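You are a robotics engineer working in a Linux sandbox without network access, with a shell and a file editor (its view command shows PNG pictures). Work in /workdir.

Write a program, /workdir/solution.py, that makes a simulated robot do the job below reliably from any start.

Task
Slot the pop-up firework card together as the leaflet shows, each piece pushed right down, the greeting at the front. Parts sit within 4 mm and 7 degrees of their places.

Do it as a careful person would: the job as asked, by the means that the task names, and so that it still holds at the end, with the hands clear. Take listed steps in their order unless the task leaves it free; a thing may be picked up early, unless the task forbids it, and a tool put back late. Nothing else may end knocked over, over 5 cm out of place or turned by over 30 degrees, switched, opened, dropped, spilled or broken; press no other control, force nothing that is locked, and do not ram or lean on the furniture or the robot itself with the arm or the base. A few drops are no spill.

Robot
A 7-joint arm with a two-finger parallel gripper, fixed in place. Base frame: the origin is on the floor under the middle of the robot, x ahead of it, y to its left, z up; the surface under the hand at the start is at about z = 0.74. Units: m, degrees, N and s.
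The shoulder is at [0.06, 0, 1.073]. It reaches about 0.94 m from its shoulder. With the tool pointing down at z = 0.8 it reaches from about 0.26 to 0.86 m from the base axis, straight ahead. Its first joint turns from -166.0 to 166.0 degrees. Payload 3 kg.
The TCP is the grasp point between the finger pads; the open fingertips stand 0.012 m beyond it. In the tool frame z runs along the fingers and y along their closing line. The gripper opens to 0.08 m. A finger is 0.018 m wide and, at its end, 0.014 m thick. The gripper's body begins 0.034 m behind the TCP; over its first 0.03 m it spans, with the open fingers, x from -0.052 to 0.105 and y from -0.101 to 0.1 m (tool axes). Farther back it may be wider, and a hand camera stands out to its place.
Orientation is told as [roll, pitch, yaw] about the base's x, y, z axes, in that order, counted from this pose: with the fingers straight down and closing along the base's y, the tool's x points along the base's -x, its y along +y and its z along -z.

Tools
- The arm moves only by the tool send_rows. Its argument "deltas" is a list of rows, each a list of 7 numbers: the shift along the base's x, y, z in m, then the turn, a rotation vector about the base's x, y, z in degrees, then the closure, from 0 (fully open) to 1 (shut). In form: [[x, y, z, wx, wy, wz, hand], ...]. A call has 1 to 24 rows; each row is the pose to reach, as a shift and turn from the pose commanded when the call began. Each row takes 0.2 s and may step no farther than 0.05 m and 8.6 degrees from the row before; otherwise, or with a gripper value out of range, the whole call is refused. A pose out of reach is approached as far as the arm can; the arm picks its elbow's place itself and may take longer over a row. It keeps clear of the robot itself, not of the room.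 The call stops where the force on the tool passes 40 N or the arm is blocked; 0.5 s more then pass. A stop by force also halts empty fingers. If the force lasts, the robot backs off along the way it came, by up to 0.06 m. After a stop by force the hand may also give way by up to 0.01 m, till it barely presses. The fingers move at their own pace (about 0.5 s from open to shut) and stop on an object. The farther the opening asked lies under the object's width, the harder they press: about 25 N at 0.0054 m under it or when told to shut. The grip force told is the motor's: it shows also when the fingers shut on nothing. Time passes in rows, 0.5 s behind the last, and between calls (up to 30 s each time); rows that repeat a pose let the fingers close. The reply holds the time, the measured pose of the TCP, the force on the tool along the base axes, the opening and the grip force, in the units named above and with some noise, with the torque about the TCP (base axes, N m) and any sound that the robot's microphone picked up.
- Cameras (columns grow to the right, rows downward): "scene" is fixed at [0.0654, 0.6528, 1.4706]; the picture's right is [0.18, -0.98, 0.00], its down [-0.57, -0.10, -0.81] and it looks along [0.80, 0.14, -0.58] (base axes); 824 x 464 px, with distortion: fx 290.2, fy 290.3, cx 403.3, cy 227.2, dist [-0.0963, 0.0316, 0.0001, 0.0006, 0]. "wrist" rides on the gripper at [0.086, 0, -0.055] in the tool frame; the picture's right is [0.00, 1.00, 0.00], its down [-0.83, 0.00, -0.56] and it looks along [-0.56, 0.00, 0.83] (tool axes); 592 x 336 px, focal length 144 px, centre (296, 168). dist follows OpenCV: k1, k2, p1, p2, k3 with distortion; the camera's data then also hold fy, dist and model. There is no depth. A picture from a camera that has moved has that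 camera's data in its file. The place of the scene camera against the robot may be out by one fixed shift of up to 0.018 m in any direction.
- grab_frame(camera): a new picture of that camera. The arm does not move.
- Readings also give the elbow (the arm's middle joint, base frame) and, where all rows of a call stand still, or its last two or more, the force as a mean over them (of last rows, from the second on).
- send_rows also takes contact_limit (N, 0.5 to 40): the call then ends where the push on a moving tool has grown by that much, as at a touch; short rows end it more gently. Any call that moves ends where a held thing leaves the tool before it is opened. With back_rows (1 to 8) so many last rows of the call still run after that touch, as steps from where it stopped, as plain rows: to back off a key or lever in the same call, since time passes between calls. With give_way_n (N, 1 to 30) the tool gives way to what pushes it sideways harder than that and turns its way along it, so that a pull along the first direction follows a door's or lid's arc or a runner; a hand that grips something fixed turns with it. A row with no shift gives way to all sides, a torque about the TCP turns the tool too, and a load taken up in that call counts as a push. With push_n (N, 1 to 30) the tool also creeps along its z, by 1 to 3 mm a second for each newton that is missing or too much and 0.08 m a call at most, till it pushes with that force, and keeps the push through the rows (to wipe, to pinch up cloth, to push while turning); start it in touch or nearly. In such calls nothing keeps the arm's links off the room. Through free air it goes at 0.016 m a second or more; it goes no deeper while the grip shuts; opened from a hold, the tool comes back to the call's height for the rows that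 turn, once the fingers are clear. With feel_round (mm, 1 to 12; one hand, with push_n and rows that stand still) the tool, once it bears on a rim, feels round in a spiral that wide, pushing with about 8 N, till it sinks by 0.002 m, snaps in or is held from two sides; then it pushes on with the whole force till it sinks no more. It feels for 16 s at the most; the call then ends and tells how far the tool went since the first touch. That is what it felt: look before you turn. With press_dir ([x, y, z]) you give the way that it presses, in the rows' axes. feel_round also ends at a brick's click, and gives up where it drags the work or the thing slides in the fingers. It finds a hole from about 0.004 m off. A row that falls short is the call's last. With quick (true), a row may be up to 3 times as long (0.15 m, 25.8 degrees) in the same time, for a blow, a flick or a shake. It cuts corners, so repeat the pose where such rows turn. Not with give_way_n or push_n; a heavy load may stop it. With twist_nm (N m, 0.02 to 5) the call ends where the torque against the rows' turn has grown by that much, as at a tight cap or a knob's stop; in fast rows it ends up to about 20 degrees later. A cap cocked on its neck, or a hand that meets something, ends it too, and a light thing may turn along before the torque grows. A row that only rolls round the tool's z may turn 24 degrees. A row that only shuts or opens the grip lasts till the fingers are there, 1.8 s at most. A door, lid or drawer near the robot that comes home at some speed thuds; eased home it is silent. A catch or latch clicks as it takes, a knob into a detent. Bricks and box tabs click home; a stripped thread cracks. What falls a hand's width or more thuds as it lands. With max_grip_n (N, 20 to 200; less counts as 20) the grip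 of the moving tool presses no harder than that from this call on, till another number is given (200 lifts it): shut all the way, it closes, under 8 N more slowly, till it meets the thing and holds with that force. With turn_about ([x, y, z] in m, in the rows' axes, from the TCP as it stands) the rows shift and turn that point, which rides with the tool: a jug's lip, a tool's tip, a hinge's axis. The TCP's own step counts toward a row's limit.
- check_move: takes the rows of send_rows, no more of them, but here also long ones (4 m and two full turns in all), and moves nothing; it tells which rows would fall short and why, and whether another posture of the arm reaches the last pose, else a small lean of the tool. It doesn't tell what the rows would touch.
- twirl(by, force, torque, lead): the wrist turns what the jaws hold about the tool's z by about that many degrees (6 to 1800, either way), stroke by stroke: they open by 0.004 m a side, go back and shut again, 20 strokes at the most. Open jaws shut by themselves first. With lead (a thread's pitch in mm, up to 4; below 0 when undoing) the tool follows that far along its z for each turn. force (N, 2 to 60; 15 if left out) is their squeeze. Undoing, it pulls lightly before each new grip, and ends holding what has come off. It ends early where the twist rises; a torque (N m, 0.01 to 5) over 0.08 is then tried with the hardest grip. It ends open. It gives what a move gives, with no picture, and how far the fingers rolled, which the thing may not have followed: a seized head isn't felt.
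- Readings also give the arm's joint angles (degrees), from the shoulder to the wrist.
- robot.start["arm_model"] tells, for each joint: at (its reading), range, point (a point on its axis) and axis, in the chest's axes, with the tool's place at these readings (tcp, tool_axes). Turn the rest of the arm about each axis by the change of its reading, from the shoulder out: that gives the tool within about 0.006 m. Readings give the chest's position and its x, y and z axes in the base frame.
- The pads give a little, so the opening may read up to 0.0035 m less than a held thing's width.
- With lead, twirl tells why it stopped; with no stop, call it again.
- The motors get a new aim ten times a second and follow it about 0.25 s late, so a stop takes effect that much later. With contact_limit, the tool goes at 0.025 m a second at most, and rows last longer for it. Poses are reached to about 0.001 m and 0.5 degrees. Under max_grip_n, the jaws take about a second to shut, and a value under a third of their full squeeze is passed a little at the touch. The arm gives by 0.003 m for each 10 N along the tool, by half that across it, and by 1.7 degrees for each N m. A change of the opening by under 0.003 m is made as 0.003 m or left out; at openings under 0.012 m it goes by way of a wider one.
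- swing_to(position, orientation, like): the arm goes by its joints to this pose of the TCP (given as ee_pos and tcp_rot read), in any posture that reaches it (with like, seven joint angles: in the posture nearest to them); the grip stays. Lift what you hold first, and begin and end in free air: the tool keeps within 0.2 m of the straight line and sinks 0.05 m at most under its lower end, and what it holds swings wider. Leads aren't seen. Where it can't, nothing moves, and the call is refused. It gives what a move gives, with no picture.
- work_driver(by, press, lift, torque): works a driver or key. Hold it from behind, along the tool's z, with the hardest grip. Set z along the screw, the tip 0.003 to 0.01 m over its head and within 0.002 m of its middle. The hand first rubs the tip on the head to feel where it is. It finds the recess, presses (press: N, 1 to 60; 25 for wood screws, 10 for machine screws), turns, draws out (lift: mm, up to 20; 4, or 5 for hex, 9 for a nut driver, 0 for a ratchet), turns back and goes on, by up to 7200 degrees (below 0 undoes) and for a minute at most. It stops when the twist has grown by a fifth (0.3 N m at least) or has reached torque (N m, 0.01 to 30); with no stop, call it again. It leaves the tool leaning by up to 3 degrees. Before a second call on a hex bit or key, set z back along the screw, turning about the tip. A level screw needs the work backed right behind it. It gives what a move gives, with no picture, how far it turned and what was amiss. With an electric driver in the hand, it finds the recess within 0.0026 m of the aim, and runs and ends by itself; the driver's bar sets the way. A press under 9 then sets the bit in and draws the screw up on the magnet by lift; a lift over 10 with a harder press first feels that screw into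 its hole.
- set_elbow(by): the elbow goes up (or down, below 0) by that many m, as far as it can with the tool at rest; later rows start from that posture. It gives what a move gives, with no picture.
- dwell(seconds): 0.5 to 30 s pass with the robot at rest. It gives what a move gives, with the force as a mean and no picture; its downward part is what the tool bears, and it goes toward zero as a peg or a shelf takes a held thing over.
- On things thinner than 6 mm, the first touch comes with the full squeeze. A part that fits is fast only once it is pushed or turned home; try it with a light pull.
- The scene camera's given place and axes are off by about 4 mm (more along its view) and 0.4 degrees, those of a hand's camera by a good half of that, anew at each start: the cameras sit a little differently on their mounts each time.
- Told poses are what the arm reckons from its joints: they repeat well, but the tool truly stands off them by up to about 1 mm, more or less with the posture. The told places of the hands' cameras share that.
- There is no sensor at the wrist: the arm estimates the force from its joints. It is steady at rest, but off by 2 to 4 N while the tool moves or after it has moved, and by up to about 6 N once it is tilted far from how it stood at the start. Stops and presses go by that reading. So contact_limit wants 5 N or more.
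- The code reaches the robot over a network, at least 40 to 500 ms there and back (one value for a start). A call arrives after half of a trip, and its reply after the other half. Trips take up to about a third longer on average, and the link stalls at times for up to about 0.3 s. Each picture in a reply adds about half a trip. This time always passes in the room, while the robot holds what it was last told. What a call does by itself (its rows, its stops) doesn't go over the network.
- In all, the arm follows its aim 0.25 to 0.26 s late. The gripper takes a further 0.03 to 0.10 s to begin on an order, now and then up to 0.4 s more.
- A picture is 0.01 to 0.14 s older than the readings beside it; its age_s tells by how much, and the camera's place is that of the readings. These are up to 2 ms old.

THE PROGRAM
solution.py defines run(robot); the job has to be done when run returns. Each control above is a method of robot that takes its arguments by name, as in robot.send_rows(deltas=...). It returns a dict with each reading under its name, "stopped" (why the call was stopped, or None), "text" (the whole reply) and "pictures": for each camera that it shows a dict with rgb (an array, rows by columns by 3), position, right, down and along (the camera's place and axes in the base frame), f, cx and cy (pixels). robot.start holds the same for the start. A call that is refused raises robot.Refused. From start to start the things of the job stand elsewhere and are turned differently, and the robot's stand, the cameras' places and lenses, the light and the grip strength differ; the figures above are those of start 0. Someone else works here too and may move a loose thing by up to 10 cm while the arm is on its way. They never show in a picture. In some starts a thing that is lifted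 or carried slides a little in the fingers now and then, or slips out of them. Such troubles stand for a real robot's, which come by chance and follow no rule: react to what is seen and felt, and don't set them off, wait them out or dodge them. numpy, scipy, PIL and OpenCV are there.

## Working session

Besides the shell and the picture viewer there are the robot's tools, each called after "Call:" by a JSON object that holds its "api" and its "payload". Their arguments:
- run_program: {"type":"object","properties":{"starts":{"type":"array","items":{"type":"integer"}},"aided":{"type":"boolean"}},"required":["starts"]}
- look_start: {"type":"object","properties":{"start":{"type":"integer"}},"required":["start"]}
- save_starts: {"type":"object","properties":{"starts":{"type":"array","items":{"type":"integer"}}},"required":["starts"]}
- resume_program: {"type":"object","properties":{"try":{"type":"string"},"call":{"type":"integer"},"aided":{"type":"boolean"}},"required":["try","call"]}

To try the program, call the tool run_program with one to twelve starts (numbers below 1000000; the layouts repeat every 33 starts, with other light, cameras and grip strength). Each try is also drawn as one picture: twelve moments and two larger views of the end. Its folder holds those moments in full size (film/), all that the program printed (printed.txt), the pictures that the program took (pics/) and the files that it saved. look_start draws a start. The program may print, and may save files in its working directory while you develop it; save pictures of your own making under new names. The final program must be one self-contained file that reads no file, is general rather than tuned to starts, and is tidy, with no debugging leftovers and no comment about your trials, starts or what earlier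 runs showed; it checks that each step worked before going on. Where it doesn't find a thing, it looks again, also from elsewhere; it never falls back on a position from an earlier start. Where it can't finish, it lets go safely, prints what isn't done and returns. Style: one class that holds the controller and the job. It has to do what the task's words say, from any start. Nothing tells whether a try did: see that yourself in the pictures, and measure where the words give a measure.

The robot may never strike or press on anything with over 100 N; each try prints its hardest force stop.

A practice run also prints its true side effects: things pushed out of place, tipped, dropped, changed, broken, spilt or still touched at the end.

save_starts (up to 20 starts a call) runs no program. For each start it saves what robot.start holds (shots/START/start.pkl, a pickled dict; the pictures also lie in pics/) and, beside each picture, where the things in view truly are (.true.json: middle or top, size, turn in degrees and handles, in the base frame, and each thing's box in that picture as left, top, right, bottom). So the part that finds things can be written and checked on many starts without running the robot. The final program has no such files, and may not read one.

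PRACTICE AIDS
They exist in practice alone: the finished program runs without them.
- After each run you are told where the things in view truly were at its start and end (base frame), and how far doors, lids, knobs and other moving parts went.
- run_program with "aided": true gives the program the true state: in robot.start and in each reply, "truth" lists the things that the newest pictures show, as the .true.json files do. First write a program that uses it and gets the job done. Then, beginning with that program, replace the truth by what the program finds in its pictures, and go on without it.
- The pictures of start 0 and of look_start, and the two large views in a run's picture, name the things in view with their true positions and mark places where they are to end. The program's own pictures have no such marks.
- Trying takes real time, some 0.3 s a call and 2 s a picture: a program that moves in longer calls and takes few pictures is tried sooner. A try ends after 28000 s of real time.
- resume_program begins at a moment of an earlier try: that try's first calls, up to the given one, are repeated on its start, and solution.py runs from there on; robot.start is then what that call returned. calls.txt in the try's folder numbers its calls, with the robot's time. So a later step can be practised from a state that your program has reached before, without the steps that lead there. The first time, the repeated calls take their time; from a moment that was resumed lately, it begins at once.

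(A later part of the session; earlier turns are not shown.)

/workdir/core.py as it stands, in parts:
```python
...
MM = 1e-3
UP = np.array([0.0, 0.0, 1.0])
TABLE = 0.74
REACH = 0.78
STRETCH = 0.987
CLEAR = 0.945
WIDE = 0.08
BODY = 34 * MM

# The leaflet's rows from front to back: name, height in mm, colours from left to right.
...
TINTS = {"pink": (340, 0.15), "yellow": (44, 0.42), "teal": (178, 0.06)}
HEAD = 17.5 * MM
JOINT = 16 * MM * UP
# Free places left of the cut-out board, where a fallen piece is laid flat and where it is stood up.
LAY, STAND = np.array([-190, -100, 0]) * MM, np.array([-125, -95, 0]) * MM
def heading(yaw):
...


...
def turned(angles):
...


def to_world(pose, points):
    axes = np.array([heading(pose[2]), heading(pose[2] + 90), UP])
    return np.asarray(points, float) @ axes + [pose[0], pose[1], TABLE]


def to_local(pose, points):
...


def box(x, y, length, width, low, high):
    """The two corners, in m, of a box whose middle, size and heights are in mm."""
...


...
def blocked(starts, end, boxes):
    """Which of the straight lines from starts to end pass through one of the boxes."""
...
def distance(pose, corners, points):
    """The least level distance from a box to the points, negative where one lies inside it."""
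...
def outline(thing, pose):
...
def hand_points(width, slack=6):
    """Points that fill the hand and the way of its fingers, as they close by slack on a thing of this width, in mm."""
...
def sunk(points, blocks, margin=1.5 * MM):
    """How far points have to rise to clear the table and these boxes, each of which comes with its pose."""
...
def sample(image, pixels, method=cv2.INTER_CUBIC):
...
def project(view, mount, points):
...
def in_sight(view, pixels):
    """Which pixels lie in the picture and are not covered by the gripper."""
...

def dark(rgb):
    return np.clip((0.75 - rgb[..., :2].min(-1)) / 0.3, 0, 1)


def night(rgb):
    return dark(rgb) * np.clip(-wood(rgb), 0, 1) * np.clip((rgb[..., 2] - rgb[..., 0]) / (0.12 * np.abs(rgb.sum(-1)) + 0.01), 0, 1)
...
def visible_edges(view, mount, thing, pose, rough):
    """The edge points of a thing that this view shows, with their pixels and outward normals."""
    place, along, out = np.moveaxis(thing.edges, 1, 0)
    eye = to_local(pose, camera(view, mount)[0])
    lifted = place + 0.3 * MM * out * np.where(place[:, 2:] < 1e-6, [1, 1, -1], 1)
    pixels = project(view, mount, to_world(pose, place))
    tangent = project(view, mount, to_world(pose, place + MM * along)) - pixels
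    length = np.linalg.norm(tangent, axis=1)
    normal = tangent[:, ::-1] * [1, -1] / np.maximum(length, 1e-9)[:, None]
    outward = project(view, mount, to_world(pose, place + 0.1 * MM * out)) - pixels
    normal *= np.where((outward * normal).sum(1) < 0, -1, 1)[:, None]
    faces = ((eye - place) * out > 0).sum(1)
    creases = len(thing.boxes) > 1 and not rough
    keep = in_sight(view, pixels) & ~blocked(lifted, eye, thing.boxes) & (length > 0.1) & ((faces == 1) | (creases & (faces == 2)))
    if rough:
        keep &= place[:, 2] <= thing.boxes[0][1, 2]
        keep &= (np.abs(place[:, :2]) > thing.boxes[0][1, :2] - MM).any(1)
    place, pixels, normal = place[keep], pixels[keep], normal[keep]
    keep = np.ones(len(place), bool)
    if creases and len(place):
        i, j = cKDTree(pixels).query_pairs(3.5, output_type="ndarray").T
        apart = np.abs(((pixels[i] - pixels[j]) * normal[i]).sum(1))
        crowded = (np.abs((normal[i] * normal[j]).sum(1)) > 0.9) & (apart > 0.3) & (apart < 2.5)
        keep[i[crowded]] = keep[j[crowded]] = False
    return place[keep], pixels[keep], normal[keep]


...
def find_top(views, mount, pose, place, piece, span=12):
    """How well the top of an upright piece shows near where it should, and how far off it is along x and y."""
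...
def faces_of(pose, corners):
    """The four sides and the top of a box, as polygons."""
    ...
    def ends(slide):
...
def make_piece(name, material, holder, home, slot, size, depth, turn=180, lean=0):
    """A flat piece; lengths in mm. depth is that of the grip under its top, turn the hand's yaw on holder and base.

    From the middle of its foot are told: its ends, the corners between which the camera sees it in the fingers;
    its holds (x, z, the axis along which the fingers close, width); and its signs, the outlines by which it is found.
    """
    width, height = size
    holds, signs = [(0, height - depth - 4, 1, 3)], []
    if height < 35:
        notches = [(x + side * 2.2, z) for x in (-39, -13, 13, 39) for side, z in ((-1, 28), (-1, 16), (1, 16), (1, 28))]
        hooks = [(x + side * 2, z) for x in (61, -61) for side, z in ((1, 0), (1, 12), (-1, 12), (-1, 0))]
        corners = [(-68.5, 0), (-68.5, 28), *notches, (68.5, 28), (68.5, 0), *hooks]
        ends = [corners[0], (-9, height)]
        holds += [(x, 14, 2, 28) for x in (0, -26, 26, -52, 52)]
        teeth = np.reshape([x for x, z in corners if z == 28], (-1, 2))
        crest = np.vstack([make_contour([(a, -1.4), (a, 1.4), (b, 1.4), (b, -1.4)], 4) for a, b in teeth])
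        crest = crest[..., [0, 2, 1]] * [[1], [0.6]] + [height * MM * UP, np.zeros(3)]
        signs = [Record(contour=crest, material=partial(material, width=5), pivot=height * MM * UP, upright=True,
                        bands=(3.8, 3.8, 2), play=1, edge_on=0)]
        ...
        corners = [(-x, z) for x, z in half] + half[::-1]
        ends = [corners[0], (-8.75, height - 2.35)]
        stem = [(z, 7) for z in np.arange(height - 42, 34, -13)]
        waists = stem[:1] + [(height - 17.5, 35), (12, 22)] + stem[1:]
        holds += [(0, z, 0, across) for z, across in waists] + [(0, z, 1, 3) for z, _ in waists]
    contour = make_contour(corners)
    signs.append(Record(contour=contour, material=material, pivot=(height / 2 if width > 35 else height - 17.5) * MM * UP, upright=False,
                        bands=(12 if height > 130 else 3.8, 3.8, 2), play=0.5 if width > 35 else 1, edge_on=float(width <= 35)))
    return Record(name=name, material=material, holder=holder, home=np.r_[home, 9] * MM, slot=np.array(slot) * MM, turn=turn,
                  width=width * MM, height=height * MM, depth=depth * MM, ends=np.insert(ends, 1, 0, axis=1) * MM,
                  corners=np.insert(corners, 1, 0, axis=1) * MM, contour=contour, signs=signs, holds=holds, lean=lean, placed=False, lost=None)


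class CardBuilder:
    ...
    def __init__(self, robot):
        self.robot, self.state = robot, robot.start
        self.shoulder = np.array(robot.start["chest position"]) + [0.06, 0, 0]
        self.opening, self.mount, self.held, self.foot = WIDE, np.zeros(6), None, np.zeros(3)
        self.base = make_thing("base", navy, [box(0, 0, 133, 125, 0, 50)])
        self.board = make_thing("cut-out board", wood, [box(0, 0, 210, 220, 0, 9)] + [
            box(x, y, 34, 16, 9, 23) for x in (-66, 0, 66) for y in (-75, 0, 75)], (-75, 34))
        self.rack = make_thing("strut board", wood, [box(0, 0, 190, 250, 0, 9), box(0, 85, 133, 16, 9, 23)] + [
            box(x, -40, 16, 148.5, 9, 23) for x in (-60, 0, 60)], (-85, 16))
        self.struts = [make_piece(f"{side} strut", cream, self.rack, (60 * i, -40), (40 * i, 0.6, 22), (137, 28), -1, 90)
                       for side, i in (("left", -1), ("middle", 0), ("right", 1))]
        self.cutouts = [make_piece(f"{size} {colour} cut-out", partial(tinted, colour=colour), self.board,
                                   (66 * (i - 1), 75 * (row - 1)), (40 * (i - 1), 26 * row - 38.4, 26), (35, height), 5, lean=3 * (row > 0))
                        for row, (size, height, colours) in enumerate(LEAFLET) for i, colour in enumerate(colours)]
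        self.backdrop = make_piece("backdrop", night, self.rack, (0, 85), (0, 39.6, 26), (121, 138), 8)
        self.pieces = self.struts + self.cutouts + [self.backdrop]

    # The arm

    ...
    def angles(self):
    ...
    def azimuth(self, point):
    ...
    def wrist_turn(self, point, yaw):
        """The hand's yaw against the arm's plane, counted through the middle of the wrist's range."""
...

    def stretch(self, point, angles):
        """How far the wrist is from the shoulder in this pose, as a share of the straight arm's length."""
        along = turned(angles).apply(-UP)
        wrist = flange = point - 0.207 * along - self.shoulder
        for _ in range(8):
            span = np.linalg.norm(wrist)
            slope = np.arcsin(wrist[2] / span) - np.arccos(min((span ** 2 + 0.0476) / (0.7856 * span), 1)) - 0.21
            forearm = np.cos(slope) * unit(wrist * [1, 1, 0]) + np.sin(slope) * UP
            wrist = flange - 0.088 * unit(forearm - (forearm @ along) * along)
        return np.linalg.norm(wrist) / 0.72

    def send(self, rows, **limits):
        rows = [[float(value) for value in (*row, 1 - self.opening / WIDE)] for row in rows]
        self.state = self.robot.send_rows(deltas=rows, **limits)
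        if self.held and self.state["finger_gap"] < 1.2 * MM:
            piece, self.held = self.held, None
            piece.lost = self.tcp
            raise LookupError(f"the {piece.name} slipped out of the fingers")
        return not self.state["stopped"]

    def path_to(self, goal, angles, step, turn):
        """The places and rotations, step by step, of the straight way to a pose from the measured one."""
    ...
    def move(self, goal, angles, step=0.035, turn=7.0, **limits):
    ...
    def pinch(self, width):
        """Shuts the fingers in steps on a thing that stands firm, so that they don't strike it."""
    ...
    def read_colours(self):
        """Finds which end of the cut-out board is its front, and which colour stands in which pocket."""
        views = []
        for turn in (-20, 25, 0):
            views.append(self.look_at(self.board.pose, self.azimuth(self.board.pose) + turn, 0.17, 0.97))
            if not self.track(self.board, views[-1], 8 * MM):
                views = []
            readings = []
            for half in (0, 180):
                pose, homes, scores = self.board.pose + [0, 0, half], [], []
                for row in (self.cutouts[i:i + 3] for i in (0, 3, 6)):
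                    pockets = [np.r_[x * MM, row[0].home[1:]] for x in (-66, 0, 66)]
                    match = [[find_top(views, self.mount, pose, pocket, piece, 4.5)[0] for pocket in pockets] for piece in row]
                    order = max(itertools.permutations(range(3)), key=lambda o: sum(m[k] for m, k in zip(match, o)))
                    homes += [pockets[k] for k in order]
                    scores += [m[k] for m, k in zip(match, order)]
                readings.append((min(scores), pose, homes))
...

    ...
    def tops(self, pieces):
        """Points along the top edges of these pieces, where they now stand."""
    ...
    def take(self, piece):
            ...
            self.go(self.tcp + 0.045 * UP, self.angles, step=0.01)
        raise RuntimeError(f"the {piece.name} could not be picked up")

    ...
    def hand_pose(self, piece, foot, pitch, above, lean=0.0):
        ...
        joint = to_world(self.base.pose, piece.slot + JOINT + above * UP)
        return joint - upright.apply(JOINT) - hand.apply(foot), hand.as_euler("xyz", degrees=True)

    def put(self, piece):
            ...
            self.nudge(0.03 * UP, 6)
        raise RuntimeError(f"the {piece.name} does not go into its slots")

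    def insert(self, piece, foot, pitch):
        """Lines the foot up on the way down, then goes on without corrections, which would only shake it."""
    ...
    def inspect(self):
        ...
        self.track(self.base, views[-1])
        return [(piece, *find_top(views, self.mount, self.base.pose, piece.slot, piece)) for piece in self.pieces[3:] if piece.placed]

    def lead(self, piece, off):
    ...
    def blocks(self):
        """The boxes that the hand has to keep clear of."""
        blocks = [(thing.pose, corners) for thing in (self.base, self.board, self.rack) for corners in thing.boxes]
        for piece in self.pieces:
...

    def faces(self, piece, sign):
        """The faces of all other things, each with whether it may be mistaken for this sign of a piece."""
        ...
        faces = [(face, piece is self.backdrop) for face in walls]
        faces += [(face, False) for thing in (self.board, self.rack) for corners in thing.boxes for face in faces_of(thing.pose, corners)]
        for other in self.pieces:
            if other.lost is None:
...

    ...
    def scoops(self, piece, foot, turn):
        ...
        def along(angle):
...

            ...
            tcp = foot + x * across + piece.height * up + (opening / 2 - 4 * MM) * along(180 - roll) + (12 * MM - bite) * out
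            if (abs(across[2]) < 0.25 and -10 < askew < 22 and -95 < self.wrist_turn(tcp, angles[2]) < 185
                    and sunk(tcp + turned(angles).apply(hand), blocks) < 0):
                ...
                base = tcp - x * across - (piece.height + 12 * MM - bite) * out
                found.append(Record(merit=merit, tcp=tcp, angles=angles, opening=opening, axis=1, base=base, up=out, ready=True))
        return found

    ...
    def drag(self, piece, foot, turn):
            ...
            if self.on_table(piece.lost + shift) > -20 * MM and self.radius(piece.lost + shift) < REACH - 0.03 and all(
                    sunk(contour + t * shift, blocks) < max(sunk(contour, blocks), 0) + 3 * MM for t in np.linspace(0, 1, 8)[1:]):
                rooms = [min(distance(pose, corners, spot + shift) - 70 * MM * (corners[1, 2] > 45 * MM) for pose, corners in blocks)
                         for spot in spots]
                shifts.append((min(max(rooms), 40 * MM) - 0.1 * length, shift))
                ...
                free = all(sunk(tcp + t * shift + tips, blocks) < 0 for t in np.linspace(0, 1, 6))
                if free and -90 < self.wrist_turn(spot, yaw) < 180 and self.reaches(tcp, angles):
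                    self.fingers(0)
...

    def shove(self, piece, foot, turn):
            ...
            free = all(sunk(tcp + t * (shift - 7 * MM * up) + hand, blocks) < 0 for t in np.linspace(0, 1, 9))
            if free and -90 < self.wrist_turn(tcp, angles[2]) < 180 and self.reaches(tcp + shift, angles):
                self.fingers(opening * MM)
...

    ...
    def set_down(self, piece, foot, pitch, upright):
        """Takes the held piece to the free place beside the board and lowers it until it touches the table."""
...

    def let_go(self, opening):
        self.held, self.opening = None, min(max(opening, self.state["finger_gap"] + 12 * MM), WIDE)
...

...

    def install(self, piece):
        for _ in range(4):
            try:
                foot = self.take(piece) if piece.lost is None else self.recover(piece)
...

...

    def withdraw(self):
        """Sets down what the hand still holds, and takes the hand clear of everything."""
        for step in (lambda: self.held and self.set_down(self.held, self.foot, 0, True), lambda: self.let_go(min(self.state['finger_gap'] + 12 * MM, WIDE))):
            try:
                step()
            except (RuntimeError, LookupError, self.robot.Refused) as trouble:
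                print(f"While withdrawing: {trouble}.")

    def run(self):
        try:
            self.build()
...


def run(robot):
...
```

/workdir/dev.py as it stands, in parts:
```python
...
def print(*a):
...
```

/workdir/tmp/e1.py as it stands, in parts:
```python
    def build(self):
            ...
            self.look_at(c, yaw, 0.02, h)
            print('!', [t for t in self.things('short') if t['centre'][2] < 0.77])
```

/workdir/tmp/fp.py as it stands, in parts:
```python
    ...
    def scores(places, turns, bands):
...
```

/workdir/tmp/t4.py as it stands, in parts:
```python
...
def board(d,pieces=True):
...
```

```bash
cd /workdir; python3 - <<'E'
L=open('core.py').read().split('\n')
R={
107:'''    parts = box(0, 0, 104, 202, 0, 0), box(-81, 0, 58, 110, 0, 0)
    return min(distance([*tcp[:2], yaw], part, tops) for part in parts)''',
188:'''    blueness = (rgb[..., 2] - rgb[..., 0]) / (0.12 * np.abs(rgb.sum(-1)) + 0.01)
    return np.clip((0.75 - rgb[..., :2].min(-1)) / 0.3, 0, 1) * np.clip(blueness, 0, 1)''',
211:'''    keep = in_sight(view, pixels) & ~blocked(lifted, eye, thing.boxes) & (length > 0.1)
    keep &= (faces == 1) | (creases & (faces == 2))''',
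297:'''        kernel = inside / inside.sum() + rim / rim.sum() - 2 * ring / ring.sum()
        scores.append(cv2.filter2D(plan, -1, np.float32(kernel) / 4))''',
341:'''    """Two pictures: where a material shows that the known faces don't account for, and how far the sight is free.''',
355:'''    free = in_sight(view, np.dstack(np.indices(depth.shape)[::-1])) & (cv2.dilate(alike, np.ones((rim, rim))) == 0)''',
374:'''                inner = project(view, mount, points - band * MM * outward)
                outer = project(view, mount, points + band * MM * (outward if sign.upright else rim))''',
377:'''                total += np.mean(seen * (sample(mask, inner) - sample(mask, outer)), 1)
                weight += seen.mean(1)''',
395:'''    stages = (300, 16, 5, sign.bands[:1]), (40, 40, 2.5, sign.bands[1:2]), (10, 100, 1, sign.bands[1:])
    for count, rounds, spread, bands in stages:''',
401:'''            leap = random.normal(size=(count, 1)) * [26, 0, 0, 0, 0, 0]
            steps[-count:] = leap if sign.upright else [0, 0, 0, 0, 180 / play[1], 0]''',
475:'''        notches = [(x + side * 2.2, z) for x in (-39, -13, 13, 39)
                   for side, z in ((-1, 28), (-1, 16), (1, 16), (1, 28))]''',
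498:'''    wide = width > 35
    signs.append(Record(contour=contour, material=material, pivot=(height / 2 if wide else height - 17.5) * MM * UP,''',
499:'''                        upright=False, bands=(12 if height > 130 else 3.8, 3.8, 2), play=0.5 if wide else 1,
                        edge_on=0 if wide else 1))''',
500:'''    return Record(name=name, material=material, holder=holder, home=np.r_[home, 9] * MM, slot=np.array(slot) * MM,''',
502:'''                  corners=np.insert(corners, 1, 0, axis=1) * MM, contour=contour, signs=signs, holds=holds,
                  turn=turn, lean=lean, placed=False, lost=None)''',
517:'''        self.struts = [make_piece(f"{side} strut", cream, self.rack, home=(60 * i, -40), slot=(40 * i, 0.6, 22),
                                  size=(137, 28), depth=-1, turn=90)''',
520:'''                                   home=(66 * (i - 1), 75 * (row - 1)), slot=(40 * (i - 1), 26 * row - 38.4, 26),
                                   size=(35, height), depth=5, lean=3 * (row > 0))''',
571:'''        shares = np.linspace(0, 1, count + 1)
        return [(start + t * (goal - start), turned(first + t * (angles - first))) for t in shares]''',
586:'''        return (self.stretch(goal, angles) < STRETCH
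                and "would fall short" not in self.robot.check_move(deltas=rows.tolist())["text"])''',
594:'''            why = self.state["stopped"] or "out of reach"
            raise RuntimeError(f"the hand did not get to {np.round(goal, 3)}: {why}")''',
716:'''        """How much print brightens the middle of the base's front (-1) or back (1) wall against its ends."""''',
738:'''                    match = [[find_top(views, self.mount, pose, pocket, piece, 4.5)[0] for pocket in pockets]
                             for piece in row]''',
764:'''            edge = np.linspace(-0.5, 0.5, 7)[:, None] * piece.width * heading(piece.turn)
            points.append(to_world(pose, place + piece.height * UP + edge))''',
781:'''        card = np.vstack([self.tops([piece for piece in self.cutouts if piece.placed]),
                          outline(self.base, self.base.pose) + 50 * MM * UP])
        outward = self.azimuth(to_world(now, pieces[-1].home))''',
784:'''            shift = -(beyond / np.cos(np.radians(way)) + extra) * heading(outward + way)''',
826:'''        down = self.move(to_world(start, spot), (0, 0, start[2] + turn), step=5 * MM, contact_limit=8)
        if down and self.pinch(width):''',
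829:'''            path = [(start + change * i / count, lift) for i in range(count + 1)] + [(start + change, 0)]''',
859:'''                out, aside = (61, 20) if wall % 180 else (65, 0)
                spot = (out * heading(wall) + aside * heading(wall + 90) + 44 * UP) * MM''',
913:'''        path = self.path_to(goal, angles, 8 * MM, 5)
        level = 14 * MM + max(place[2] + sunk(place + turn.apply(load), blocks, 6 * MM) for place, turn in path)''',
933:'''        """Carries the held piece in over the base's side wall, a cut-out behind those of its row, to a point."""''',
990:'''        """Feels its way down until the hand lags so far behind its aim; gives that lag, or 0 where nothing is met."""''',
1007:'''        return [(piece, *find_top(views, self.mount, self.base.pose, piece.slot, piece))
                for piece in self.cutouts + [self.backdrop] if piece.placed]''',
1010:'''        """Sets the shut fingertips on top of a piece in the card, and leads that top to where it should rest.''',
1017:'''        spot = piece.slot + piece.height * UP + start + np.array([-5 * np.sign(off[0]), -3, 0]) * MM
        top = to_world(self.base.pose, spot)''',
1065:'''        shell = self.base.boxes[0]
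        walls = faces_of(self.base.pose, shell)[:4] + faces_of(self.base.pose, shell * [1, 1, 0])[4:]''',
1067:'''        faces += [(face, False) for thing in (self.board, self.rack) for corners in thing.boxes
                  for face in faces_of(thing.pose, corners)]''',
1073:'''                same &= (other in self.struts) == (piece in self.struts)
                faces.append((to_world(pose, place + lean.apply(other.corners)), same))''',
1083:'''            greens = [sample(view.rgb[..., 1], project(view, self.mount, bands)) for view in views]
            plain, printed = np.median(greens, 0).mean(1)''',
1131:'''            if abs(slope - roll) > (12 if axis == 2 else 32) or abs(slope) < most - 8 or not self.can_turn(spot, yaw):''',
1154:'''                found.append(Record(merit=merit, tcp=tcp, angles=angles_of(axes), opening=(width + 12) * MM,''',
1168:'''        rolls, bites = np.arange(25, 56, 2.5), np.array([14, 11, 8]) * MM
        for x, roll, side, bite in itertools.product(offsets, rolls, (1, -1), bites):''',
1171:'''            edge = foot + x * across + piece.height * up
            tcp = edge + (opening / 2 - 4 * MM) * along(180 - roll) + (12 * MM - bite) * out''',
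1176:'''                found.append(Record(merit=merit, tcp=tcp, angles=angles, opening=opening,
                                    axis=1, base=base, up=out, ready=True))''',
1181:'''        heights = JOINT, (piece.height - 0.7 * HEAD) * UP
        joint, head = (to_local(self.base.pose, foot + turn.apply(z)) - z for z in heights)''',
1182:'''        _, normal, up = turn.as_matrix().T
        square = abs(normal @ heading(self.base.pose[2] + piece.turn + 90)) > 0.98 and up[2] > 0.98''',
1212:'''                out = turned(self.angles).apply(UP) if grip.ready else UP
                self.move(self.tcp + 0.03 * out, self.angles, step=5 * MM)''',
1239:'''        """Goes to a point where the hand or what it holds should touch down; gives the lag with which it presses."""''',
1261:'''                    sunk(contour + t * shift, blocks) < max(sunk(contour, blocks), 0) + 3 * MM
                    for t in np.linspace(0, 1, 8)[1:]):''',
1262:'''                rooms = [min(distance(pose, corners, spot + shift) - 70 * MM * (corners[1, 2] > 45 * MM)
                             for pose, corners in blocks)''',
1266:'''            for pitch, spot, yaw in itertools.product((0, 15, -15), spots, angles_of(turn)[2] + np.arange(0, 360, 45)):''',
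1280:'''        """Pushes a sheet that lies flat on something toward its foot, with two fingertips, until its top tips up."""''',
1288:'''        offsets = sorted(np.arange(-14, 15, 2) * MM, key=abs)
        for x, opening, turn_by in itertools.product(offsets, (46, 60, 72, 6), (0, 180)):''',
1290:'''            tcp = foot + (piece.height + 16 * MM) * up + x * across + 6 * MM * UP
            hand = turned(angles).apply(hand_points(opening, 0))''',
1318:'''            top = contour[np.argmax(piece.contour[:, 0, 2])]
            point = to_world(self.board.pose, LAY - [0, HEAD, 0]) - top''',
1353:'''        """Installs the pieces up to the end of a step of the leaflet, and checks by sight that they stay in."""''',
1368:'''        covered = np.vstack([outline(thing, thing.pose) for thing in self.things])
        self.hull = ConvexHull(covered[:, :2]).equations''',
}
for n,t in R.items(): L[n-1]=t
s='\n'.join(L)
def rep(a,b,n=1):
    global s
    assert s.count(a)==n,(a,s.count(a))
    s=s.replace(a,b)
rep('''def dark(rgb):
    return np.clip((0.75 - rgb[..., :2].min(-1)) / 0.3, 0, 1)


''','')
rep('''def to_world(''','''def angles_of(turn):
    return turn.as_euler("xyz", degrees=True)


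def to_world(''')
rep('hand.as_euler("xyz", degrees=True)','angles_of(hand)')
rep('''    def stretch(self''','''    def can_turn(self, point, yaw):
        return -95 < self.wrist_turn(point, yaw) < 185

    def stretch(self''')
rep("-95 < self.wrist_turn(tcp, angles[2]) < 185","self.can_turn(tcp, angles[2])")
rep("-90 < self.wrist_turn(spot, yaw) < 180","self.can_turn(spot, yaw)")
rep("-90 < self.wrist_turn(tcp, angles[2]) < 180","self.can_turn(tcp, angles[2])")
rep("in (self.base, self.board, self.rack)","in self.things",2)
rep('''        self.pieces = self.struts + self.cutouts + [self.backdrop]
''','''        self.pieces = self.struts + self.cutouts + [self.backdrop]
        self.things, self.hull = (self.base, self.board, self.rack), None
''')
rep('self.rack, (0, 85), (0, 39.6, 26), (121, 138), 8)','self.rack, home=(0, 85), slot=(0, 39.6, 26),\n                                   size=(121, 138), depth=8)')
old=s[s.index("    def withdraw(self):"):s.index("    def run(self):")]
rep(old,'''    def withdraw(self):
        """Sets down what the hand still holds, and takes the hand clear of everything."""
        steps = [partial(self.set_down, self.held, self.foot, 0, True)] if self.held else []
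        for step in steps + [self.let_go if self.held else self.back_off]:
            try:
                step()
            except (RuntimeError, LookupError, self.robot.Refused) as trouble:
                print(f"While withdrawing: {trouble}.")

''')
rep("def let_go(self, opening):","def let_go(self, opening=0.0):")
rep('''        raise RuntimeError(f"the {piece.name} could not be picked up")''','''        piece.lost = self.tcp
        raise LookupError(f"the {piece.name} is not in its pocket")''')
rep('''        raise RuntimeError(f"the {piece.name} does not go into its slots")''','''        self.set_down(piece, self.foot, 0, True)
        self.let_go()
        raise LookupError(f"the {piece.name} does not go into its slots and has to be gripped anew")''')
rep('''    def install(self, piece):
''','''    def install(self, piece):
        """Brings a piece into the card from its pocket or, once it is lost from there, from wherever it lies."""
''')
rep('''STRETCH = 0.987
CLEAR = 0.945
WIDE = 0.08
BODY = 34 * MM
''','''STRETCH = 0.987  # the share of its straight length that the arm may use
CLEAR = 0.945  # a height of the TCP that clears everything on the table
WIDE = 0.08  # the full opening of the fingers
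BODY = 34 * MM  # how far the gripper's body is above the TCP
''')
rep("REACH = 0.78\n","REACH = 0.78  # how far from the shoulder's axis the upright hand may work\n")
rep("HEAD = 17.5 * MM\nJOINT = 16 * MM * UP\n","HEAD = 17.5 * MM  # the radius of a cut-out's burst\nJOINT = 16 * MM * UP  # where a piece bears on its seat, from its foot\n")
open('core.py','w').write(s)
E
awk 'length>120 {print NR": "$0}' core.py; grep -n "dark" core.py; python3 - <<'E'
import ast,sys,re
sys.path.insert(0,'/workdir'); s=open('/workdir/core.py').read(); t=ast.parse(s)
for n in ast.walk(t):
    if isinstance(n,ast.FunctionDef):
        if len(re.findall(r'\b%s\b'%n.name,s))<2: print('unused fn',n.name)
        st={x.id for x in ast.walk(n) if isinstance(x,ast.Name) and isinstance(x.ctx,ast.Store)}|{a.arg for a in n.args.args}
        ld={x.id for x in ast.walk(n) if isinstance(x,ast.Name) and isinstance(x.ctx,ast.Load)}
        if st-ld-{'_','self'}: print(n.name,st-ld-{'_','self'})
E
cat core.py dev.py > solution.py
```

```text
423:    The camera sees the piece edge-on, as a light or dark strip whose two ends tell this.
unused fn __init__
faces {'sign'}
```

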